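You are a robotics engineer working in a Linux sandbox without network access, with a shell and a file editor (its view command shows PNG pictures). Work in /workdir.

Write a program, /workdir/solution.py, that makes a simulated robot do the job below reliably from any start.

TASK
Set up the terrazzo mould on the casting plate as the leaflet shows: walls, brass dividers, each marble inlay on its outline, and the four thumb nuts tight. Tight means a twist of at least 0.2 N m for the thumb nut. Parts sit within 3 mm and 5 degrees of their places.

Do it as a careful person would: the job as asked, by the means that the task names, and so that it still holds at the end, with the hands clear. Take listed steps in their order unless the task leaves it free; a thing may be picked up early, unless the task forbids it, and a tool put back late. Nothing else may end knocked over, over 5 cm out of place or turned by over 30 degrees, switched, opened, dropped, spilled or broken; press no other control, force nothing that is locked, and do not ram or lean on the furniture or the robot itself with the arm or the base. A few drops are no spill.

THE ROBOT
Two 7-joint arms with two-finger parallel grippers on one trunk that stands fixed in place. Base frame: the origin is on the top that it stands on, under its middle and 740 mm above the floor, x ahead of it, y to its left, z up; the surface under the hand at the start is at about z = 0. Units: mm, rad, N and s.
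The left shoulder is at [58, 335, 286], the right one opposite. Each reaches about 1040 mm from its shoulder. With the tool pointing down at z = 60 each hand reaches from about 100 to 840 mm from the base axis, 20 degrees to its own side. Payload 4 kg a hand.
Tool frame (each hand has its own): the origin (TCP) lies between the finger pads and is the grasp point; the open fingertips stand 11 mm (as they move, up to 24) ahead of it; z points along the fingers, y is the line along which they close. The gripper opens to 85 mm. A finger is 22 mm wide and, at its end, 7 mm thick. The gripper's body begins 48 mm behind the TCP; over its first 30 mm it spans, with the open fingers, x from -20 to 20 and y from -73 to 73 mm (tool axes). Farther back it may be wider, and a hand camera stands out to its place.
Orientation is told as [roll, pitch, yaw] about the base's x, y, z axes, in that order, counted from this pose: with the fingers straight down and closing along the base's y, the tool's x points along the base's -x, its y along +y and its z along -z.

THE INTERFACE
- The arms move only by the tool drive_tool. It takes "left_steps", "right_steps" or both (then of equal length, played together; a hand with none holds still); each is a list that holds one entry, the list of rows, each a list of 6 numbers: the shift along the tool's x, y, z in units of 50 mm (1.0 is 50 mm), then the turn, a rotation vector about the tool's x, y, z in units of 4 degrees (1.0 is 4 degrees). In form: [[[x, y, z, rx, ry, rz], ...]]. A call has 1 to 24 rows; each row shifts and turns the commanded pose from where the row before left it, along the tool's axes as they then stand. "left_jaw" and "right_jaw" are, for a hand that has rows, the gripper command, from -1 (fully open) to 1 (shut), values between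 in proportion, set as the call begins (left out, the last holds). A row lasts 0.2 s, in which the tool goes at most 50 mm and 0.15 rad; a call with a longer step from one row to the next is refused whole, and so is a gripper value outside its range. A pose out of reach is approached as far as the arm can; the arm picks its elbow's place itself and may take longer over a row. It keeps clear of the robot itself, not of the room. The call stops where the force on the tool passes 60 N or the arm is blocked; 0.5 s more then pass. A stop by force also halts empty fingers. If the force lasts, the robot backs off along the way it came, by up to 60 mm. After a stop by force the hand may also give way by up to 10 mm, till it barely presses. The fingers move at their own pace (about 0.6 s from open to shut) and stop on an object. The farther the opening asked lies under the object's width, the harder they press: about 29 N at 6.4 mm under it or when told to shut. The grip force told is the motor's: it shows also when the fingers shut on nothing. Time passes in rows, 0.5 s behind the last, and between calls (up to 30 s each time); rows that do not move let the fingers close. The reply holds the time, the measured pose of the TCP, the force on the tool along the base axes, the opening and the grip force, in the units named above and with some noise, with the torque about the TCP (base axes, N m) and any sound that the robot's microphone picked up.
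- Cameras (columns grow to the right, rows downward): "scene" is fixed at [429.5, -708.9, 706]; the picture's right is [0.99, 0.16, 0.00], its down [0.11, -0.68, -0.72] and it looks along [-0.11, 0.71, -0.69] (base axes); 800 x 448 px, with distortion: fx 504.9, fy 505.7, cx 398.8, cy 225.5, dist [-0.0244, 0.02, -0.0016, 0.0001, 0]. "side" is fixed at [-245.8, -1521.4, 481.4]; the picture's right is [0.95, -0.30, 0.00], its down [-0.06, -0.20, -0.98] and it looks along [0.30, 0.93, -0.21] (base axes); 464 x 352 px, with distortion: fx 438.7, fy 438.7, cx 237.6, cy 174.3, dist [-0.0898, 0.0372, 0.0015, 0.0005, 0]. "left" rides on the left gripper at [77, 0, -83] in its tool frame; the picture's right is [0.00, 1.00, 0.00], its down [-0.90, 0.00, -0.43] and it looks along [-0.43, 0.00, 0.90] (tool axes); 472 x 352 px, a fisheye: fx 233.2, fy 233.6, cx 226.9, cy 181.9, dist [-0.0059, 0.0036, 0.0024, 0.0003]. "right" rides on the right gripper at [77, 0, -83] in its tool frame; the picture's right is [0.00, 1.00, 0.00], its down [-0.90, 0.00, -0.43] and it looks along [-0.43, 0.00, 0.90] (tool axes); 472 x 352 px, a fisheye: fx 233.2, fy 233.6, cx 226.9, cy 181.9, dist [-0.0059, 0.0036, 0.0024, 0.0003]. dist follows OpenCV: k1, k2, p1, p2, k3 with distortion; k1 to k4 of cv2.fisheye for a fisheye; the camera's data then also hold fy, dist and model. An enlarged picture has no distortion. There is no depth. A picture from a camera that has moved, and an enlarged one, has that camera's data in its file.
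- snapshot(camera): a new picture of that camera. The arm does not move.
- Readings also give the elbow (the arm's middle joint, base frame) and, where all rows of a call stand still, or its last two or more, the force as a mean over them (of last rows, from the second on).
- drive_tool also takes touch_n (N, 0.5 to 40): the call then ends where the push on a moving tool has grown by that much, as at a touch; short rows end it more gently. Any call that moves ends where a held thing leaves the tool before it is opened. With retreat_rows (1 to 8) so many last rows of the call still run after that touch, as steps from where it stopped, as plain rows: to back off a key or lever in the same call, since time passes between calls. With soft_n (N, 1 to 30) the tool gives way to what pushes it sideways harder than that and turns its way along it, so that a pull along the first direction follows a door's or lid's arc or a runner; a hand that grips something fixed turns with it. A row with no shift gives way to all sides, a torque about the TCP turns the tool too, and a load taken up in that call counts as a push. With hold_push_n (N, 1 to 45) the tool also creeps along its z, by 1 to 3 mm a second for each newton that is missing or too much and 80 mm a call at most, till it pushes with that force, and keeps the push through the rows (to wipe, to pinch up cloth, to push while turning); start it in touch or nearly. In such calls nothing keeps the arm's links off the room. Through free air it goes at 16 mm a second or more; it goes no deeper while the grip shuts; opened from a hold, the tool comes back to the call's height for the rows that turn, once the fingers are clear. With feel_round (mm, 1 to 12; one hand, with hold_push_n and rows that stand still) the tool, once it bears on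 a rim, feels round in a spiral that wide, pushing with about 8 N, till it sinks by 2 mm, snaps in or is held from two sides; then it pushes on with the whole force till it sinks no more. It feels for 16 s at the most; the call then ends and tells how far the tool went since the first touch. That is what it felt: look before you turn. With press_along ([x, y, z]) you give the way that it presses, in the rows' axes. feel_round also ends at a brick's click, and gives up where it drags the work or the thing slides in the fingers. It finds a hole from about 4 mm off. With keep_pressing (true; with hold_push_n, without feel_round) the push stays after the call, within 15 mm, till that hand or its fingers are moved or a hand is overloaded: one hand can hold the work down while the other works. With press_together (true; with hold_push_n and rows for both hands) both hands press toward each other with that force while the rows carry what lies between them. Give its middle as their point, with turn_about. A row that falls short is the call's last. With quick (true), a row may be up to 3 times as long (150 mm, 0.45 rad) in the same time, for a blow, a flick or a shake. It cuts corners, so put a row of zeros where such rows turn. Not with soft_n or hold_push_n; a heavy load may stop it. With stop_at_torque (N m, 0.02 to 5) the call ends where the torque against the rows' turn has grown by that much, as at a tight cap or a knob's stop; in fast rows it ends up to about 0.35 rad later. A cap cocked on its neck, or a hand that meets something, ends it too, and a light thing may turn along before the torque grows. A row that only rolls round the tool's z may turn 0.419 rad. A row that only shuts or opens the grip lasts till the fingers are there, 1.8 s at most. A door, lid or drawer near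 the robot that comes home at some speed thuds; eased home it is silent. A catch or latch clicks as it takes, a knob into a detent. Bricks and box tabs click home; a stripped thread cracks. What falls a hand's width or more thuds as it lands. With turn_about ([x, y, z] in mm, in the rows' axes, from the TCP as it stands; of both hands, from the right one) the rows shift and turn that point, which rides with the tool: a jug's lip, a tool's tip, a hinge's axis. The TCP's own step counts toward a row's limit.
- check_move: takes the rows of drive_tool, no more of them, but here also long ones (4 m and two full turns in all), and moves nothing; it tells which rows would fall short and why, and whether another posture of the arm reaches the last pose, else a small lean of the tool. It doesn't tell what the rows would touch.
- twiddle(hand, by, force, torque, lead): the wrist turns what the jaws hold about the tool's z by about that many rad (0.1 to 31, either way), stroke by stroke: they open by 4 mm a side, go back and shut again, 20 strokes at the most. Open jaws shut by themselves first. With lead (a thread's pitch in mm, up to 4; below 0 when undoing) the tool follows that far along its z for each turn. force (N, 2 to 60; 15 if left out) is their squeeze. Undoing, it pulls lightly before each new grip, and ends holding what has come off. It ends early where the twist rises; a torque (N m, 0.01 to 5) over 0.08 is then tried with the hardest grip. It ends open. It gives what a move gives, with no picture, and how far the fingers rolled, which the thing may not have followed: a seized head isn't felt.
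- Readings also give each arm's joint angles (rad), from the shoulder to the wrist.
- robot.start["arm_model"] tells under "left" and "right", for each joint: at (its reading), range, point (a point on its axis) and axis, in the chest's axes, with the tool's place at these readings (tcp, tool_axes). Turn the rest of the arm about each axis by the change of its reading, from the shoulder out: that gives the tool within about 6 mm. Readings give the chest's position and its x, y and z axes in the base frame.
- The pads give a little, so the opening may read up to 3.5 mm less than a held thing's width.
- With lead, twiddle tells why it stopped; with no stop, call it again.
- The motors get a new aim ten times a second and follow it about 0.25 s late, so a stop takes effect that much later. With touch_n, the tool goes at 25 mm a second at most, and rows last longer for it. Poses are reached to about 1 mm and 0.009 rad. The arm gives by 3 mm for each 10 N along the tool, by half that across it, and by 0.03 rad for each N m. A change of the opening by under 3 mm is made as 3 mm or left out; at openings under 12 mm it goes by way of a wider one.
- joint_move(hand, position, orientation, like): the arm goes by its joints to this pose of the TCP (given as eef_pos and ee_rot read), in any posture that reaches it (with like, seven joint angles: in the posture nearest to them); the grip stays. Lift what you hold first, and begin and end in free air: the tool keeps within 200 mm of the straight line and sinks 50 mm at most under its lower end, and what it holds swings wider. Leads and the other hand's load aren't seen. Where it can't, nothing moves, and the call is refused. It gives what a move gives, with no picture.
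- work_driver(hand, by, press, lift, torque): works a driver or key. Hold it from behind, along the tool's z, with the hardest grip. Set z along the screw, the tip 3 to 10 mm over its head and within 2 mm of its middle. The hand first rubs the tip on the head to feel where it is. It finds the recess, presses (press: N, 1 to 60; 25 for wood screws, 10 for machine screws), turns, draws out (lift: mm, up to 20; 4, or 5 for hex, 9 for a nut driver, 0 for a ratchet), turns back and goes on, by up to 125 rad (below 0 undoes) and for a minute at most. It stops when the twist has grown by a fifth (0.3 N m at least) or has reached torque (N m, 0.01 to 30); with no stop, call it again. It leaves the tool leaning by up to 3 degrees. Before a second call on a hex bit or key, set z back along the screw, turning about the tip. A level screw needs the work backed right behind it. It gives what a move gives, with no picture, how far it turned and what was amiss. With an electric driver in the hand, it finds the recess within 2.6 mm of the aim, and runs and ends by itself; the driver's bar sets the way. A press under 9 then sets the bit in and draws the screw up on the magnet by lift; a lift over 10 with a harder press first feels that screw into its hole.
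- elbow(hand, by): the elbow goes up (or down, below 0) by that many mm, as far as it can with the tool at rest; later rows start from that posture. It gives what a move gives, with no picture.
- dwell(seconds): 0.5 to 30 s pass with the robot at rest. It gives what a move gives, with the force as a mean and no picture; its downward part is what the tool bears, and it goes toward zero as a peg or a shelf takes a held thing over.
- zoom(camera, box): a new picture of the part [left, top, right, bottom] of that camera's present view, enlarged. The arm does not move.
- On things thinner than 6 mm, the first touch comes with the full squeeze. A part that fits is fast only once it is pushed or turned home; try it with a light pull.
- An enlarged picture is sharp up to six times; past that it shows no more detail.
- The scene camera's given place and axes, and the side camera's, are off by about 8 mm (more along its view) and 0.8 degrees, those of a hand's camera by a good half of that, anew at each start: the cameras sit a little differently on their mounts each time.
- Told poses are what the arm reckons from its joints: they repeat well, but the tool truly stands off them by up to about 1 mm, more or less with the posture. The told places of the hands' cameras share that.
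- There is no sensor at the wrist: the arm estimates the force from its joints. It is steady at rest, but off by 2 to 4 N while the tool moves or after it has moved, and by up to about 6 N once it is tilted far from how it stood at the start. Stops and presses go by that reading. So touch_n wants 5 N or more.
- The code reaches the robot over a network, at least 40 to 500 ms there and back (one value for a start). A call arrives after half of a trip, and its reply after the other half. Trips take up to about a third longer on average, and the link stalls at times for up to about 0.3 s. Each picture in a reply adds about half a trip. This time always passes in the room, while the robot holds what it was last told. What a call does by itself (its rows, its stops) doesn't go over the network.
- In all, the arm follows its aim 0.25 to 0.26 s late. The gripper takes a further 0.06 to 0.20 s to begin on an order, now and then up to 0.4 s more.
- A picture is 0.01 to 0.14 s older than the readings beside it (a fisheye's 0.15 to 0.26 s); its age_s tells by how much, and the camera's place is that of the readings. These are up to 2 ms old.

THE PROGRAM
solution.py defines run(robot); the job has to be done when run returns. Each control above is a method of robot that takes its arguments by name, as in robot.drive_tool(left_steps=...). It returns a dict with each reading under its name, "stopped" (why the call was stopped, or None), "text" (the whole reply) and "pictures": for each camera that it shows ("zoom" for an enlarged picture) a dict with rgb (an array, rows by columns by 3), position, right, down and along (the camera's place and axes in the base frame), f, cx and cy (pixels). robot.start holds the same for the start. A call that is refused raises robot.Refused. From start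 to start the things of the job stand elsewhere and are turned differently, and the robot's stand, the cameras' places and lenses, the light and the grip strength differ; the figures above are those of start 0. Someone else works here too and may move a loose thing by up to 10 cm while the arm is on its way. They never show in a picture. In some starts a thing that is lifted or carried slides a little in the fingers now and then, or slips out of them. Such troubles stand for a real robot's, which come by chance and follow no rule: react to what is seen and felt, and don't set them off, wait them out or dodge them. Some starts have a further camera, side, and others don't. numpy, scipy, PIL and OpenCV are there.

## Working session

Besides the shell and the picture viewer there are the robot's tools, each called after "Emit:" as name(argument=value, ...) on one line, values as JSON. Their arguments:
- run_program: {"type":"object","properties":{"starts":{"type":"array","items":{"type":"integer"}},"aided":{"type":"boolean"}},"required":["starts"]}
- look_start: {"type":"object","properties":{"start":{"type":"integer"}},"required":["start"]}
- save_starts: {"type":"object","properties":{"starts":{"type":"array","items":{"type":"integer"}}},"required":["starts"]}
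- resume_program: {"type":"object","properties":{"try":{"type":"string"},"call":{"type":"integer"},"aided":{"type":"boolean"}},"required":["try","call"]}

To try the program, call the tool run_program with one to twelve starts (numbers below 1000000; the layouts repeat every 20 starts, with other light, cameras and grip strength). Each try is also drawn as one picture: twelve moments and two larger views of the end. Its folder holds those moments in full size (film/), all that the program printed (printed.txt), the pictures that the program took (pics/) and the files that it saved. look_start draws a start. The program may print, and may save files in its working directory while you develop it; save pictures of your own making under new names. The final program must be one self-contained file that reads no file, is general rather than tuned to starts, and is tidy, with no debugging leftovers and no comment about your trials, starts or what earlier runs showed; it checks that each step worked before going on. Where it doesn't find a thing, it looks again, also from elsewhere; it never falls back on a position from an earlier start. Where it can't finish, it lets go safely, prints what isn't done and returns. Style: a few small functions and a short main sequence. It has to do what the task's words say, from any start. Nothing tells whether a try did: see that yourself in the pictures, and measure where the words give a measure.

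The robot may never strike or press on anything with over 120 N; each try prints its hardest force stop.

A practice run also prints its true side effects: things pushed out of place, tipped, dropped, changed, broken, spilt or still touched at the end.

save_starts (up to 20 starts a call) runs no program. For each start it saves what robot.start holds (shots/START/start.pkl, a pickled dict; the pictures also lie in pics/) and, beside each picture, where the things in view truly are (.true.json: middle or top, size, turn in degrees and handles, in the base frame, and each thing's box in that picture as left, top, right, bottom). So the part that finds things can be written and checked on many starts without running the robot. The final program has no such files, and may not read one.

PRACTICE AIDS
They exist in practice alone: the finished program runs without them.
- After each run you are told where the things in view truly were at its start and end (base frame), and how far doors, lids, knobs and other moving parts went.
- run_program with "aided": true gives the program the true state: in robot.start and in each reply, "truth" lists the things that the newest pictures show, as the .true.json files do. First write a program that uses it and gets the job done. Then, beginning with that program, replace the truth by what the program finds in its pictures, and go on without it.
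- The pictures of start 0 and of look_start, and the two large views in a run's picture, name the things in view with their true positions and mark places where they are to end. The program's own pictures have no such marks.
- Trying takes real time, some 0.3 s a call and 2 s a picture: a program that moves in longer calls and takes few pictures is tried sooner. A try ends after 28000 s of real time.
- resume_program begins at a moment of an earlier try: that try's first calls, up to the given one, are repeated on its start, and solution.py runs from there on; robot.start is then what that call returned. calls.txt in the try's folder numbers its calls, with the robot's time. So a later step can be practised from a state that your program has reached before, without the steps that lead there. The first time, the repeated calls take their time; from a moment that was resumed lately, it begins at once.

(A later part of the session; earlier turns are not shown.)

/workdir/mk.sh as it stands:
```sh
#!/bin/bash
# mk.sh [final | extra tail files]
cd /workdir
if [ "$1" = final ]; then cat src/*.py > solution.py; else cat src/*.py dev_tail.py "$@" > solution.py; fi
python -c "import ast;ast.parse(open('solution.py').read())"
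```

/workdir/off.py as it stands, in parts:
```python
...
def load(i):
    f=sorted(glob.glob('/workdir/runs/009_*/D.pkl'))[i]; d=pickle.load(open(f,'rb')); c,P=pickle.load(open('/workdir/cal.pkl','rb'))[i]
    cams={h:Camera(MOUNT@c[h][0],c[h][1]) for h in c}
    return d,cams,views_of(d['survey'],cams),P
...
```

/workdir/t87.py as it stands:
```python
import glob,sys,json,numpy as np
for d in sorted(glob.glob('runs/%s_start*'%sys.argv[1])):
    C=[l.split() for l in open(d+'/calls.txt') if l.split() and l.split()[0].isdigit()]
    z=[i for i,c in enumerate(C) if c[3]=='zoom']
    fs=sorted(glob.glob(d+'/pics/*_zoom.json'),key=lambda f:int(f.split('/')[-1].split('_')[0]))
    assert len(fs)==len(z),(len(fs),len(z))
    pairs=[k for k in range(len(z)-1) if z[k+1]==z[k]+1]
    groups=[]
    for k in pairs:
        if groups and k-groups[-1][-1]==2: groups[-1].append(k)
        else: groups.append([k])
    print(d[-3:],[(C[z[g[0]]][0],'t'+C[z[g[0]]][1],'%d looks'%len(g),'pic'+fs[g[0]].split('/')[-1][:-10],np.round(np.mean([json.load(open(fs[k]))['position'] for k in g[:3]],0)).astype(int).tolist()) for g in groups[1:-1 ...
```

```bash
cd /workdir; ./mk.sh final; cp solution.py old/final_041.py; rm -rf old/src_041; cp -r src old/src_041; wc -l solution.py; python -m pyflakes solution.py 2>/dev/null | head; python -c "
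import importlib.util as u; s=u.spec_from_file_location('s','solution.py'); m=u.module_from_spec(s); s.loader.exec_module(m); print('ok', m.run)"; grep -n -E "open\(|pickle|_log|truth" solution.py | head
```

```text
1937 solution.py
Traceback (most recent call last):
  File "<string>", line 2, in <module>
    import importlib.util as u; s=u.spec_from_file_location('s','solution.py'); m=u.module_from_spec(s); s.loader.exec_module(m); print('ok', m.run)
                                                                                                         ~~~~~~~~~~~~~~~~~~~~^^^
  File "<frozen importlib._bootstrap_external>", line 1023, in exec_module
  File "<frozen importlib._bootstrap>", line 488, in _call_with_frames_removed
  File "/workdir/solution.py", line 218, in <module>
    @dataclass(eq=False)
     ~~~~~~~~~^^^^^^^^^^
    return _process_class(cls, init, repr, eq, order, unsafe_hash,
                          frozen, match_args, kw_only, slots,
                          weakref_slot)
    and _is_type(type, cls, dataclasses, dataclasses.KW_ONLY,
        ~~~~~~~~^^^^^^^^^^^^^^^^^^^^^^^^^^^^^^^^^^^^^^^^^^^^^
                 _is_kw_only))):
                 ^^^^^^^^^^^^
    ns = sys.modules.get(cls.__module__).__dict__
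         ^^^^^^^^^^^^^^^^^^^^^^^^^^^^^^^^^^^^^^^^
AttributeError: 'NoneType' object has no attribute '__dict__'. Did you mean: '__dir__'?
```

```bash
cd /workdir; grep -n -E '^\s+\w+: "' src/*.py; sed -i -E 's/^(\s+\w+): "Kind"/\1: object/' src/2_things.py; grep -n -E '^\s+\w+: (object|")' src/*.py; ./mk.sh final; python -c "
import importlib.util as u; s=u.spec_from_file_location('s','solution.py'); m=u.module_from_spec(s); s.loader.exec_module(m); print('ok', m.run)"; cp solution.py old/final_041.py; rm -rf old/src_041; cp -r src old/src_041; sed -n 216,236p solution.py
```

```text
src/2_things.py:147:    righted: "Kind" = None       # of a fallen thing: how it stands after the next quarter turn
src/2_things.py:147:    righted: object = None       # of a fallen thing: how it stands after the next quarter turn
ok <function run at 0x7fe897d73ba0>


@dataclass(eq=False)
class Kind:
    name: str
    colour: str
    outline: np.ndarray          # of the top face
    height: float
    symmetry: int                # turns about z that leave it alike; 0 for a round thing
    count: int
    edges: np.ndarray = None
    solids: list = None
    core: tuple = ()             # solids that hide some of its own edges
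    righted: object = None       # of a fallen thing: how it stands after the next quarter turn
    rest: np.ndarray = field(default_factory=frame)  # the upright part's frame in this one's

    def __post_init__(self):
        self.half = np.r_[self.outline.max(0), self.height / 2]
        self.small = self.half[0] < 20
        self.top = np.c_[grid(np.linspace(-0.8, 0.8, 9), [-0.4, 0, 0.4]) * self.half[:2], np.full(27, self.height)]
        if self.edges is None:
```

Emit:
run_program(starts=[124,125,126,127,128,129,130,131,132,133])

```text
start 124: the program ran to its end; ended at 2247 s after 862 calls; force stops 0; side effects: none; picture: runs/041_start124/film.png
truly, at the start (base frame, mm): side wall middle [365.0, 110.0, 14.0], turned 171.0 degrees; end wall middle [348.0, 431.0, 14.0], turned 47.0 degrees; side wall middle [266.0, 189.0, 14.0], turned -178.0 degrees; end wall middle [215.0, 322.0, 14.0], turned 1.0 degrees; long divider middle [378.0, -299.0, 12.0], turned 0.0 degrees; short divider middle [385.0, -370.0, 18.0], turned 0.0 degrees; short divider middle [385.0, -410.0, 18.0], turned 0.0 degrees; short divider middle [385.0, -450.0, 18.0], turned 0.0 degrees; round inlay middle [285.0, -422.0, 12.0], turned 75.0 degrees; round inlay middle [327.0, 254.0, 12.0], turned 88.0 degrees; square inlay middle [215.0, 15.0, 12.0], turned 124.0 degrees; square inlay middle [201.0, -134.0, 12.0], turned -17.0 degrees; round inlay middle [267.0, -156.0, 12.0], turned -1.0 degrees; round inlay middle [97.0, -136.0, 12.0], turned -6.0 degrees; hexagon inlay middle [205.0, -56.0, 12.0], turned 76.0 degrees; hexagon inlay middle [247.0, -337.0, 12.0], turned 73.0 degrees
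truly, at the end (base frame, mm): side wall middle [315.0, -100.0, 29.0], turned -90.0 degrees; end wall middle [385.0, -221.0, 29.0], turned 0.0 degrees; side wall middle [456.0, -100.0, 29.0], turned 90.0 degrees; end wall middle [385.0, 21.0, 29.0], turned -180.0 degrees; long divider middle [385.0, -100.0, 27.0], turned -90.0 degrees; short divider middle [385.0, -99.0, 27.0], turned 0.0 degrees; short divider middle [385.0, -42.0, 27.0], turned 0.0 degrees; short divider middle [385.0, -158.0, 27.0], turned 0.0 degrees; round inlay middle [356.0, -12.0, 27.0], turned -81.0 degrees; round inlay middle [415.0, -187.0, 27.0], turned 43.0 degrees; square inlay middle [356.0, -71.0, 27.0], turned 135.0 degrees; square inlay middle [414.0, -129.0, 27.0], turned -45.0 degrees; round inlay middle [356.0, -129.0, 27.0], turned -46.0 degrees; round inlay middle [415.0, -71.0, 27.0], turned 39.0 degrees; hexagon inlay middle [415.0, -13.0, 27.0], turned 30.0 degrees; hexagon inlay middle [357.0, -188.0, 27.0], turned -30.0 degrees

start 125: the program ran to its end; ended at 1864 s after 744 calls; force stops 0; side effects: none; picture: runs/041_start125/film.png
truly, at the start (base frame, mm): side wall middle [299.0, 186.0, 14.0], turned -167.0 degrees; end wall middle [364.0, 355.0, 14.0], turned 168.0 degrees; side wall middle [307.0, 300.0, 14.0], turned 178.0 degrees; end wall middle [259.0, 487.0, 14.0], turned -169.0 degrees; long divider middle [392.0, -230.0, 18.0], turned 0.0 degrees; short divider middle [385.0, -270.0, 18.0], turned 0.0 degrees; short divider middle [385.0, -310.0, 18.0], turned 0.0 degrees; short divider middle [385.0, -350.0, 18.0], turned 0.0 degrees; round inlay middle [256.0, 8.0, 12.0], turned -26.0 degrees; round inlay middle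 [523.0, 215.0, 12.0], turned -85.0 degrees; square inlay middle [110.0, 49.0, 12.0], turned 110.0 degrees; square inlay middle [84.0, -172.0, 12.0], turned 132.0 degrees; round inlay middle [271.0, 90.0, 12.0], turned -25.0 degrees; round inlay middle [179.0, -48.0, 12.0], turned 167.0 degrees; hexagon inlay middle [175.0, 99.0, 12.0], turned -163.0 degrees; hexagon inlay middle [201.0, -278.0, 12.0], turned 116.0 degrees
truly, at the end (base frame, mm): side wall middle [315.0, 0.0, 29.0], turned -90.0 degrees; end wall middle [386.0, -122.0, 29.0], turned 0.0 degrees; side wall middle [456.0, -1.0, 29.0], turned 90.0 degrees; end wall middle [385.0, 121.0, 29.0], turned 180.0 degrees; long divider middle [386.0, 0.0, 27.0], turned 90.0 degrees; short divider middle [386.0, -58.0, 27.0], turned 0.0 degrees; short divider middle [386.0, 0.0, 27.0], turned 0.0 degrees; short divider middle [385.0, 58.0, 27.0], turned -180.0 degrees; round inlay middle [416.0, -89.0, 27.0], turned 94.0 degrees; round inlay middle [357.0, 87.0, 27.0], turned -129.0 degrees; square inlay middle [357.0, 29.0, 27.0], turned 136.0 degrees; square inlay middle [415.0, -29.0, 27.0], turned 134.0 degrees; round inlay middle [358.0, -30.0, 27.0], turned -69.0 degrees; round inlay middle [416.0, 28.0, 27.0], turned -57.0 degrees; hexagon inlay middle [415.0, 86.0, 27.0], turned 150.0 degrees; hexagon inlay middle [357.0, -89.0, 27.0], turned -30.0 degrees

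start 126: the program ran to its end; ended at 2054 s after 763 calls; force stops 0; side effects: none; picture: runs/041_start126/film.png
truly, at the start (base frame, mm): side wall middle [248.0, 181.0, 14.0], turned -1.0 degrees; end wall middle [372.0, 441.0, 14.0], turned -66.0 degrees; side wall middle [376.0, 248.0, 14.0], turned 180.0 degrees; end wall middle [228.0, 441.0, 14.0], turned -7.0 degrees; long divider middle [377.0, -203.0, 12.0], turned -1.0 degrees; short divider middle [385.0, -270.0, 18.0], turned 0.0 degrees; short divider middle [385.0, -310.0, 18.0], turned 0.0 degrees; short divider middle [385.0, -350.0, 18.0], turned 0.0 degrees; round inlay middle [303.0, -411.0, 12.0], turned -95.0 degrees; round inlay middle [212.0, 366.0, 12.0], turned 176.0 degrees; square inlay middle [502.0, 148.0, 12.0], turned -3.0 degrees; square inlay middle [203.0, 15.0, 12.0], turned 121.0 degrees; round inlay middle [518.0, -154.0, 12.0], turned -27.0 degrees; round inlay middle [514.0, -56.0, 12.0], turned -112.0 degrees; hexagon inlay middle [170.0, 91.0, 12.0], turned 66.0 degrees; hexagon inlay middle [117.0, -210.0, 12.0], turned 6.0 degrees
truly, at the end (base frame, mm): side wall middle [316.0, 0.0, 29.0], turned -90.0 degrees; end wall middle [385.0, -122.0, 29.0], turned 0.0 degrees; side wall middle [456.0, -1.0, 29.0], turned 90.0 degrees; end wall middle [385.0, 120.0, 29.0], turned 180.0 degrees; long divider middle [386.0, 0.0, 27.0], turned 90.0 degrees; short divider middle [386.0, -59.0, 27.0], turned 0.0 degrees; short divider middle [386.0, 58.0, 27.0], turned 180.0 degrees; short divider middle [385.0, 0.0, 27.0], turned 0.0 degrees; round inlay middle [414.0, -87.0, 27.0], turned -49.0 degrees; round inlay middle [356.0, 86.0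, 27.0], turned 56.0 degrees; square inlay middle [356.0, 29.0, 27.0], turned -135.0 degrees; square inlay middle [414.0, -28.0, 27.0], turned 135.0 degrees; round inlay middle [357.0, -29.0, 27.0], turned 63.0 degrees; round inlay middle [415.0, 29.0, 27.0], turned 53.0 degrees; hexagon inlay middle [414.0, 86.0, 27.0], turned 30.0 degrees; hexagon inlay middle [356.0, -88.0, 27.0], turned -91.0 degrees

start 127: the program ran to its end; ended at 2104 s after 823 calls; force stops 0; side effects: none; picture: runs/041_start127/film.png
truly, at the start (base frame, mm): side wall middle [385.0, 25.0, 14.0], turned 180.0 degrees; end wall middle [540.0, 294.0, 14.0], turned -101.0 degrees; side wall middle [469.0, 84.0, 14.0], turned -174.0 degrees; end wall middle [412.0, 298.0, 14.0], turned 59.0 degrees; long divider middle [284.0, -374.0, 12.0], turned -2.0 degrees; short divider middle [385.0, -470.0, 18.0], turned 0.0 degrees; short divider middle [385.0, -510.0, 18.0], turned 0.0 degrees; short divider middle [385.0, -550.0, 18.0], turned 0.0 degrees; round inlay middle [159.0, -316.0, 12.0], turned 74.0 degrees; round inlay middle [116.0, 62.0, 12.0], turned 57.0 degrees; square inlay middle [261.0, -152.0, 12.0], turned 160.0 degrees; square inlay middle [132.0, -474.0, 12.0], turned -67.0 degrees; round inlay middle [229.0, -310.0, 12.0], turned 61.0 degrees; round inlay middle [441.0, -394.0, 12.0], turned -119.0 degrees; hexagon inlay middle [264.0, -57.0, 12.0], turned 111.0 degrees; hexagon inlay middle [242.0, -490.0, 12.0], turned -73.0 degrees
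truly, at the end (base frame, mm): side wall middle [456.0, -200.0, 29.0], turned 90.0 degrees; end wall middle [386.0, -79.0, 29.0], turned 180.0 degrees; side wall middle [315.0, -200.0, 29.0], turned -90.0 degrees; end wall middle [385.0, -322.0, 29.0], turned 0.0 degrees; long divider middle [385.0, -200.0, 27.0], turned -90.0 degrees; short divider middle [386.0, -143.0, 27.0], turned 0.0 degrees; short divider middle [385.0, -259.0, 27.0], turned 0.0 degrees; short divider middle [385.0, -200.0, 27.0], turned 0.0 degrees; round inlay middle [355.0, -113.0, 27.0], turned -91.0 degrees; round inlay middle [414.0, -287.0, 27.0], turned 86.0 degrees; square inlay middle [415.0, -229.0, 27.0], turned -46.0 degrees; square inlay middle [357.0, -171.0, 27.0], turned -135.0 degrees; round inlay middle [356.0, -229.0, 27.0], turned -75.0 degrees; round inlay middle [414.0, -171.0, 27.0], turned 121.0 degrees; hexagon inlay middle [414.0, -114.0, 27.0], turned -150.0 degrees; hexagon inlay middle [356.0, -287.0, 27.0], turned 31.0 degrees

start 128: the program ran to its end; ended at 2201 s after 790 calls; force stops 0; side effects: none; picture: runs/041_start128/film.png
truly, at the start (base frame, mm): side wall middle [369.0, 135.0, 14.0], turned 179.0 degrees; end wall middle [519.0, 354.0, 14.0], turned -102.0 degrees; side wall middle [274.0, 231.0, 14.0], turned -1.0 degrees; end wall middle [415.0, 352.0, 14.0], turned 39.0 degrees; long divider middle [396.0, -250.0, 12.0], turned -7.0 degrees; short divider middle [385.0, -320.0, 18.0], turned 0.0 degrees; short divider middle [385.0, -360.0, 18.0], turned 0.0 degrees; short divider middle [385.0, -400.0, 18.0], turned 0.0 degrees; round inlay middle [190.0, -97.0, 12.0], turned -170.0 degrees; round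 inlay middle [356.0, 466.0, 12.0], turned 117.0 degrees; square inlay middle [106.0, -243.0, 12.0], turned -134.0 degrees; square inlay middle [291.0, -368.0, 12.0], turned -66.0 degrees; round inlay middle [191.0, -53.0, 12.0], turned -87.0 degrees; round inlay middle [148.0, 89.0, 12.0], turned -21.0 degrees; hexagon inlay middle [164.0, -212.0, 12.0], turned -94.0 degrees; hexagon inlay middle [209.0, 83.0, 12.0], turned 3.0 degrees
truly, at the end (base frame, mm): side wall middle [456.0, -50.0, 29.0], turned 90.0 degrees; end wall middle [385.0, 71.0, 29.0], turned 180.0 degrees; side wall middle [314.0, -50.0, 29.0], turned -90.0 degrees; end wall middle [385.0, -172.0, 29.0], turned 0.0 degrees; long divider middle [385.0, -50.0, 27.0], turned -90.0 degrees; short divider middle [385.0, -109.0, 27.0], turned 0.0 degrees; short divider middle [385.0, -50.0, 27.0], turned 0.0 degrees; short divider middle [385.0, 8.0, 27.0], turned 0.0 degrees; round inlay middle [414.0, -137.0, 27.0], turned 10.0 degrees; round inlay middle [355.0, 37.0, 27.0], turned -17.0 degrees; square inlay middle [355.0, -20.0, 27.0], turned -46.0 degrees; square inlay middle [414.0, -79.0, 27.0], turned -135.0 degrees; round inlay middle [415.0, -22.0, 27.0], turned 48.0 degrees; round inlay middle [356.0, -79.0, 27.0], turned -66.0 degrees; hexagon inlay middle [355.0, -138.0, 27.0], turned 149.0 degrees; hexagon inlay middle [414.0, 36.0, 27.0], turned -30.0 degrees

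start 129: the program ran to its end; ended at 2393 s after 831 calls; force stops 0; side effects: none; picture: runs/041_start129/film.png
truly, at the start (base frame, mm): side wall middle [388.0, 86.0, 14.0], turned 179.0 degrees; end wall middle [633.0, 188.0, 14.0], turned 107.0 degrees; side wall middle [270.0, 300.0, 14.0], turned -93.0 degrees; end wall middle [414.0, 383.0, 14.0], turned 74.0 degrees; long divider middle [385.0, -380.0, 18.0], turned 0.0 degrees; short divider middle [385.0, -420.0, 18.0], turned 0.0 degrees; short divider middle [385.0, -460.0, 18.0], turned 0.0 degrees; short divider middle [385.0, -500.0, 18.0], turned 0.0 degrees; round inlay middle [171.0, -164.0, 12.0], turned -60.0 degrees; round inlay middle [385.0, 272.0, 12.0], turned -38.0 degrees; square inlay middle [327.0, 152.0, 12.0], turned -157.0 degrees; square inlay middle [417.0, -331.0, 12.0], turned -95.0 degrees; round inlay middle [219.0, -458.0, 12.0], turned -38.0 degrees; round inlay middle [498.0, -91.0, 12.0], turned -103.0 degrees; hexagon inlay middle [209.0, -8.0, 12.0], turned 57.0 degrees; hexagon inlay middle [257.0, -201.0, 12.0], turned 4.0 degrees
truly, at the end (base frame, mm): side wall middle [315.0, -150.0, 29.0], turned -90.0 degrees; end wall middle [385.0, -30.0, 29.0], turned 180.0 degrees; side wall middle [456.0, -150.0, 29.0], turned 90.0 degrees; end wall middle [385.0, -272.0, 29.0], turned 0.0 degrees; long divider middle [385.0, -150.0, 27.0], turned -90.0 degrees; short divider middle [385.0, -93.0, 27.0], turned 0.0 degrees; short divider middle [385.0, -150.0, 27.0], turned 0.0 degrees; short divider middle [385.0, -208.0, 27.0], turned 0.0 degrees; round inlay middle [356.0, -64.0, 27.0], turned 121.0 degrees; round inlay middle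 [415.0, -237.0, 27.0], turned 7.0 degrees; square inlay middle [415.0, -179.0, 27.0], turned 135.0 degrees; square inlay middle [356.0, -122.0, 27.0], turned 135.0 degrees; round inlay middle [356.0, -179.0, 27.0], turned 143.0 degrees; round inlay middle [414.0, -121.0, 27.0], turned -156.0 degrees; hexagon inlay middle [415.0, -63.0, 27.0], turned -150.0 degrees; hexagon inlay middle [356.0, -238.0, 27.0], turned -91.0 degrees

start 130: the program ran to its end; ended at 2124 s after 783 calls; force stops 0; side effects: none; picture: runs/041_start130/film.png
truly, at the start (base frame, mm): side wall middle [358.0, 111.0, 14.0], turned 9.0 degrees; end wall middle [90.0, 107.0, 14.0], turned -74.0 degrees; side wall middle [372.0, 379.0, 14.0], turned 0.0 degrees; end wall middle [670.0, 45.0, 14.0], turned 179.0 degrees; long divider middle [385.0, -380.0, 18.0], turned 0.0 degrees; short divider middle [385.0, -420.0, 18.0], turned 0.0 degrees; short divider middle [385.0, -460.0, 18.0], turned 0.0 degrees; short divider middle [385.0, -500.0, 18.0], turned 0.0 degrees; round inlay middle [225.0, -304.0, 12.0], turned -154.0 degrees; round inlay middle [251.0, -167.0, 12.0], turned -128.0 degrees; square inlay middle [517.0, -69.0, 12.0], turned -152.0 degrees; square inlay middle [508.0, -199.0, 12.0], turned 25.0 degrees; round inlay middle [268.0, 26.0, 12.0], turned -151.0 degrees; round inlay middle [189.0, -356.0, 12.0], turned 31.0 degrees; hexagon inlay middle [223.0, -107.0, 12.0], turned -169.0 degrees; hexagon inlay middle [101.0, -88.0, 12.0], turned -100.0 degrees
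truly, at the end (base frame, mm): side wall middle [315.0, -149.0, 29.0], turned -90.0 degrees; end wall middle [385.0, -271.0, 29.0], turned 0.0 degrees; side wall middle [456.0, -150.0, 29.0], turned 90.0 degrees; end wall middle [385.0, -29.0, 29.0], turned -180.0 degrees; long divider middle [385.0, -149.0, 27.0], turned -90.0 degrees; short divider middle [385.0, -149.0, 27.0], turned 0.0 degrees; short divider middle [385.0, -207.0, 27.0], turned 0.0 degrees; short divider middle [385.0, -91.0, 27.0], turned 0.0 degrees; round inlay middle [356.0, -63.0, 27.0], turned -154.0 degrees; round inlay middle [416.0, -238.0, 27.0], turned -173.0 degrees; square inlay middle [414.0, -178.0, 27.0], turned -135.0 degrees; square inlay middle [356.0, -120.0, 27.0], turned 45.0 degrees; round inlay middle [415.0, -120.0, 27.0], turned -136.0 degrees; round inlay middle [357.0, -179.0, 27.0], turned -15.0 degrees; hexagon inlay middle [414.0, -62.0, 27.0], turned -31.0 degrees; hexagon inlay middle [357.0, -237.0, 27.0], turned -91.0 degrees

start 131: the program ran to its end; ended at 2072 s after 837 calls; force stops 0; side effects: none; picture: runs/041_start131/film.png
truly, at the start (base frame, mm): side wall middle [385.0, 25.0, 14.0], turned 180.0 degrees; end wall middle [160.0, 211.0, 14.0], turned 75.0 degrees; side wall middle [248.0, 93.0, 14.0], turned 0.0 degrees; end wall middle [303.0, 258.0, 14.0], turned 91.0 degrees; long divider middle [299.0, -374.0, 12.0], turned -2.0 degrees; short divider middle [385.0, -470.0, 18.0], turned 0.0 degrees; short divider middle [385.0, -510.0, 18.0], turned 0.0 degrees; short divider middle [385.0, -550.0, 18.0], turned 0.0 degrees; round inlay middle [161.0, -163.0, 12.0], turned -138.0 degrees; round inlay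 middle [31.0, -90.0, 12.0], turned 162.0 degrees; square inlay middle [279.0, -421.0, 12.0], turned 99.0 degrees; square inlay middle [187.0, -550.0, 12.0], turned 16.0 degrees; round inlay middle [266.0, -200.0, 12.0], turned -168.0 degrees; round inlay middle [513.0, -111.0, 12.0], turned -137.0 degrees; hexagon inlay middle [231.0, -249.0, 12.0], turned -179.0 degrees; hexagon inlay middle [229.0, -102.0, 12.0], turned -90.0 degrees
truly, at the end (base frame, mm): side wall middle [455.0, -200.0, 29.0], turned 90.0 degrees; end wall middle [385.0, -321.0, 29.0], turned 0.0 degrees; side wall middle [315.0, -200.0, 29.0], turned -90.0 degrees; end wall middle [385.0, -79.0, 29.0], turned -180.0 degrees; long divider middle [385.0, -200.0, 27.0], turned -90.0 degrees; short divider middle [385.0, -142.0, 27.0], turned 0.0 degrees; short divider middle [385.0, -258.0, 27.0], turned 0.0 degrees; short divider middle [385.0, -200.0, 27.0], turned 0.0 degrees; round inlay middle [414.0, -287.0, 27.0], turned -124.0 degrees; round inlay middle [356.0, -113.0, 27.0], turned 118.0 degrees; square inlay middle [356.0, -171.0, 27.0], turned -136.0 degrees; square inlay middle [415.0, -229.0, 27.0], turned 44.0 degrees; round inlay middle [355.0, -229.0, 27.0], turned 57.0 degrees; round inlay middle [414.0, -170.0, 27.0], turned 163.0 degrees; hexagon inlay middle [356.0, -287.0, 27.0], turned -90.0 degrees; hexagon inlay middle [414.0, -113.0, 27.0], turned 90.0 degrees

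start 132: the program ran to its end; ended at 2750 s after 1077 calls; force stops 0; side effects: none; picture: runs/041_start132/film.png
truly, at the start (base frame, mm): side wall middle [396.0, 106.0, 14.0], turned -175.0 degrees; end wall middle [150.0, 188.0, 14.0], turned 37.0 degrees; side wall middle [378.0, 175.0, 14.0], turned -179.0 degrees; end wall middle [366.0, 396.0, 14.0], turned -63.0 degrees; long divider middle [385.0, -330.0, 18.0], turned 0.0 degrees; short divider middle [385.0, -370.0, 18.0], turned 0.0 degrees; short divider middle [385.0, -410.0, 18.0], turned 0.0 degrees; short divider middle [385.0, -450.0, 18.0], turned 0.0 degrees; round inlay middle [287.0, -387.0, 12.0], turned -76.0 degrees; round inlay middle [145.0, 14.0, 12.0], turned 115.0 degrees; square inlay middle [220.0, -312.0, 12.0], turned 73.0 degrees; square inlay middle [93.0, -227.0, 12.0], turned -106.0 degrees; round inlay middle [226.0, -47.0, 12.0], turned 129.0 degrees; round inlay middle [204.0, -103.0, 12.0], turned -147.0 degrees; hexagon inlay middle [188.0, 310.0, 12.0], turned 88.0 degrees; hexagon inlay middle [513.0, -186.0, 12.0], turned -143.0 degrees
truly, at the end (base frame, mm): side wall middle [315.0, -100.0, 29.0], turned -90.0 degrees; end wall middle [385.0, 21.0, 29.0], turned 180.0 degrees; side wall middle [456.0, -100.0, 29.0], turned 90.0 degrees; end wall middle [385.0, -221.0, 29.0], turned 0.0 degrees; long divider middle [385.0, -100.0, 27.0], turned -90.0 degrees; short divider middle [385.0, -158.0, 27.0], turned 0.0 degrees; short divider middle [384.0, -43.0, 27.0], turned 0.0 degrees; short divider middle [385.0, -100.0, 27.0], turned 0.0 degrees; round inlay middle [356.0, -14.0, 27.0], turned -167.0 degrees; round inlay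 middle [415.0, -188.0, 27.0], turned 70.0 degrees; square inlay middle [414.0, -129.0, 27.0], turned 45.0 degrees; square inlay middle [356.0, -71.0, 27.0], turned -135.0 degrees; round inlay middle [415.0, -71.0, 27.0], turned 83.0 degrees; round inlay middle [356.0, -129.0, 27.0], turned 168.0 degrees; hexagon inlay middle [356.0, -187.0, 27.0], turned 151.0 degrees; hexagon inlay middle [414.0, -14.0, 27.0], turned -30.0 degrees

start 133: the program ran to its end; ended at 2137 s after 801 calls; force stops 0; side effects: none; picture: runs/041_start133/film.png
truly, at the start (base frame, mm): side wall middle [385.0, 125.0, 14.0], turned 180.0 degrees; end wall middle [436.0, 238.0, 14.0], turned 17.0 degrees; side wall middle [378.0, 177.0, 14.0], turned -176.0 degrees; end wall middle [370.0, 325.0, 14.0], turned -147.0 degrees; long divider middle [385.0, -330.0, 18.0], turned 0.0 degrees; short divider middle [385.0, -370.0, 18.0], turned 0.0 degrees; short divider middle [385.0, -410.0, 18.0], turned 0.0 degrees; short divider middle [385.0, -450.0, 18.0], turned 0.0 degrees; round inlay middle [135.0, -10.0, 12.0], turned -132.0 degrees; round inlay middle [183.0, -146.0, 12.0], turned 135.0 degrees; square inlay middle [217.0, 22.0, 12.0], turned -174.0 degrees; square inlay middle [135.0, -319.0, 12.0], turned 77.0 degrees; round inlay middle [290.0, -449.0, 12.0], turned -2.0 degrees; round inlay middle [129.0, -106.0, 12.0], turned -176.0 degrees; hexagon inlay middle [78.0, 121.0, 12.0], turned -62.0 degrees; hexagon inlay middle [301.0, -284.0, 12.0], turned 33.0 degrees
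truly, at the end (base frame, mm): side wall middle [314.0, -100.0, 29.0], turned -90.0 degrees; end wall middle [385.0, 20.0, 29.0], turned -180.0 degrees; side wall middle [456.0, -100.0, 29.0], turned 90.0 degrees; end wall middle [385.0, -222.0, 29.0], turned 0.0 degrees; long divider middle [385.0, -100.0, 27.0], turned -90.0 degrees; short divider middle [385.0, -100.0, 27.0], turned 0.0 degrees; short divider middle [385.0, -43.0, 27.0], turned 0.0 degrees; short divider middle [385.0, -158.0, 27.0], turned 0.0 degrees; round inlay middle [415.0, -187.0, 27.0], turned -177.0 degrees; round inlay middle [356.0, -14.0, 27.0], turned 90.0 degrees; square inlay middle [415.0, -129.0, 27.0], turned 134.0 degrees; square inlay middle [356.0, -71.0, 27.0], turned -45.0 degrees; round inlay middle [356.0, -128.0, 27.0], turned -47.0 degrees; round inlay middle [414.0, -70.0, 27.0], turned 108.0 degrees; hexagon inlay middle [414.0, -14.0, 27.0], turned 30.0 degrees; hexagon inlay middle [356.0, -188.0, 27.0], turned 30.0 degrees
```

```bash
cd /workdir; for s in 124 125 126 127 128 129 130 131 132 133; do echo "$s printed=$(wc -c < runs/041_start$s/printed.txt) twiddles=$(grep -c twiddle runs/041_start$s/calls.txt)"; done; python t87.py 041; cat t86.py; ls shots | tr '\n' ' '; python - <<'E'
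import json,glob
for f in glob.glob('shots/5/pics/*scene*.true.json')+glob.glob('shots/10/pics/*scene*.true.json'):
    d=json.load(open(f)); d=d if isinstance(d,list) else d.get('things',d)
    print(f,[x for x in d if 'plate' in str(x.get('name')) or 'outline' in str(x)][:2])
E
```

```text
124 printed=0 twiddles=12
125 printed=0 twiddles=12
126 printed=0 twiddles=12
127 printed=0 twiddles=12
128 printed=0 twiddles=12
129 printed=0 twiddles=12
130 printed=0 twiddles=12
131 printed=0 twiddles=12
132 printed=0 twiddles=12
133 printed=0 twiddles=12
124 [('109', 't235.3', '3 looks', 'pic133', [281, 186, 299]), ('147', 't323.8', '3 looks', 'pic175', [386, -101, 253]), ('221', 't466.1', '3 looks', 'pic256', [386, -101, 253]), ('262', 't535.4', '3 looks', 'pic299', [386, -100, 253]), ('348', 't664.0', '3 looks', 'pic389', [385, -450, 254]), ('377', 't729.5', '3 looks', 'pic420', [386, -451, 254]), ('418', 't812.4', '3 looks', 'pic463', [386, -101, 253]), ('653', 't1184.1', '3 looks', 'pic705', [285, -332, 229]), ('711', 't1293.0', '3 looks', 'pic765', [374, -113, 253])] first 6 last 3
125 [('135', 't255.9', '3 looks', 'pic160', [398, 2, 254]), ('209', 't372.1', '3 looks', 'pic241', [399, 4, 253]), ('251', 't440.8', '3 looks', 'pic286', [400, -6, 253]), ('342', 't563.3', '3 looks', 'pic381', [400, -5, 252]), ('581', 't893.1', '3 looks', 'pic629', [399, 3, 254])] first 6 last 3
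126 [('123', 't267.4', '3 looks', 'pic149', [398, 4, 254]), ('227', 't459.1', '3 looks', 'pic262', [399, 5, 255]), ('265', 't526.7', '3 looks', 'pic302', [399, -4, 253]), ('357', 't670.8', '3 looks', 'pic399', [398, -5, 253]), ('615', 't1103.9', '3 looks', 'pic666', [398, -4, 253])] first 6 last 3
127 [('125', 't251.2', '3 looks', 'pic151', [385, -199, 253]), ('221', 't406.5', '3 looks', 'pic255', [400, -197, 253]), ('263', 't471.1', '3 looks', 'pic299', [384, -199, 253]), ('355', 't607.2', '3 looks', 'pic396', [385, -200, 252]), ('405', 't679.4', '3 looks', 'pic448', [256, -484, 230]), ('680', 't1138.0', '3 looks', 'pic733', [400, -198, 254])] first 6 last 3
128 [('119', 't267.3', '3 looks', 'pic145', [399, -54, 253]), ('187', 't383.8', '3 looks', 'pic219', [374, -61, 252]), ('235', 't479.6', '3 looks', 'pic271', [400, -55, 253]), ('327', 't624.4', '3 looks', 'pic368', [399, -55, 253]), ('619', 't1148.3', '3 looks', 'pic672', [374, -62, 253]), ('673', 't1434.1', '3 looks', 'pic729', [514, 493, 231])] first 6 last 3
129 [('124', 't294.6', '3 looks', 'pic153', [385, -152, 252]), ('195', 't430.2', '3 looks', 'pic230', [372, -162, 253]), ('227', 't494.6', '3 looks', 'pic265', [384, -382, 282]), ('264', 't588.1', '3 looks', 'pic305', [385, -151, 252]), ('364', 't754.1', '3 looks', 'pic410', [385, -152, 252]), ('393', 't805.2', '3 looks', 'pic440', [186, -95, 229]), ('487', 't999.7', '3 looks', 'pic538', [486, -96, 230]), ('683', 't1365.0', '3 looks', 'pic740', [373, -161, 253])] first 6 last 3
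130 [('125', 't283.9', '3 looks', 'pic151', [374, -162, 254]), ('247', 't517.9', '3 looks', 'pic284', [374, -161, 253]), ('289', 't589.6', '3 looks', 'pic329', [385, -151, 253]), ('382', 't726.9', '3 looks', 'pic426', [385, -151, 253]), ('632', 't1116.6', '3 looks', 'pic684', [373, -161, 253])] first 6 last 3
131 [('68', 't152.7', '6 looks', 'pic086', [443, 269, 403]), ('99', 't204.9', '3 looks', 'pic121', [263, 89, 299]), ('177', 't359.8', '3 looks', 'pic207', [386, -200, 253]), ('249', 't462.9', '3 looks', 'pic284', [386, -201, 253]), ('286', 't512.3', '3 looks', 'pic323', [385, -201, 253]), ('372', 't624.2', '3 looks', 'pic412', [386, -201, 252]), ('690', 't1115.7', '3 looks', 'pic741', [398, -198, 254])] first 6 last 3
132 [('125', 't268.5', '6 looks', 'pic151', [375, -111, 253]), ('198', 't465.4', '3 looks', 'pic234', [370, -98, 252]), ('327', 't660.6', '3 looks', 'pic370', [395, 19, 253]), ('364', 't721.1', '3 looks', 'pic408', [384, -99, 253]), ('406', 't786.6', '3 looks', 'pic452', [384, -98, 252]), ('435', 't832.2', '9 looks', 'pic482', [430, -228, 253]), ('554', 't1116.9', '3 looks', 'pic606', [384, -369, 254]), ('616', 't1233.4', '3 looks', 'pic670', [385, -99, 252]), ('908', 't1721.3', '3 looks', 'pic968', [375, -112, 254]), ('1025', 't2459.6', '3 looks', 'pic1090', [510, 182, 231])] first 6 last 3
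133 [('121', 't257.2', '3 looks', 'pic146', [374, -112, 254]), ('193', 't378.1', '3 looks', 'pic225', [374, -112, 253]), ('238', 't453.5', '3 looks', 'pic274', [386, -100, 253]), ('328', 't585.9', '3 looks', 'pic368', [386, -100, 253]), ('423', 't736.6', '3 looks', 'pic468', [431, -69, 254]), ('627', 't1064.2', '3 looks', 'pic678', [374, -112, 252]), ('658', 't1140.4', '3 looks', 'pic711', [511, -11, 229])] first 6 last 3
# plan views of the finished mould from each try's last six pictures
import sys,glob,json,re,numpy as np,cv2
run=sys.argv[1]; plates=dict((int(a.split(':')[0]),tuple(map(float,a.split(':')[1].split(',')))) for a in sys.argv[3:])
tiles=[]
for s,(px,py) in plates.items():
    d='runs/%s_start%d/pics'%(run,s)
    fs=sorted(glob.glob(d+'/*_zoom.png'),key=lambda f:int(f.split('/')[-1].split('_')[0]))[-6:]
    row=[]
    for f in fs:
        im=cv2.imread(f); row.append(cv2.resize(im,(290,290)))
    t=np.hstack(row); cv2.putText(t,str(s),(4,22),0,0.8,(0,0,255),2); tiles.append(t)
cv2.imwrite(sys.argv[2],np.vstack(tiles))
0 1 10 11 117 119 12 13 14 15 16 17 18 19 2 3 4 43 5 51 52 53 56 59 6 63 7 70 8 9 shots/5/pics/000_scene.true.json []
shots/10/pics/000_scene.true.json []
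```

```bash
cd /workdir; python t86.py 041 v/f1.png 124:0,0 125:0,0 126:0,0 127:0,0; python t86.py 041 v/f2.png 128:0,0 129:0,0 130:0,0; python t86.py 041 v/f3.png 131:0,0 132:0,0 133:0,0; ls -la v/f[123].png
```

```text
-rw-r--r-- 1 agent agent 3182059 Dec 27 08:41 v/f1.png
-rw-r--r-- 1 agent agent 2558392 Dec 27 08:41 v/f2.png
-rw-r--r-- 1 agent agent 2477697 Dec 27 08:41 v/f3.png
```

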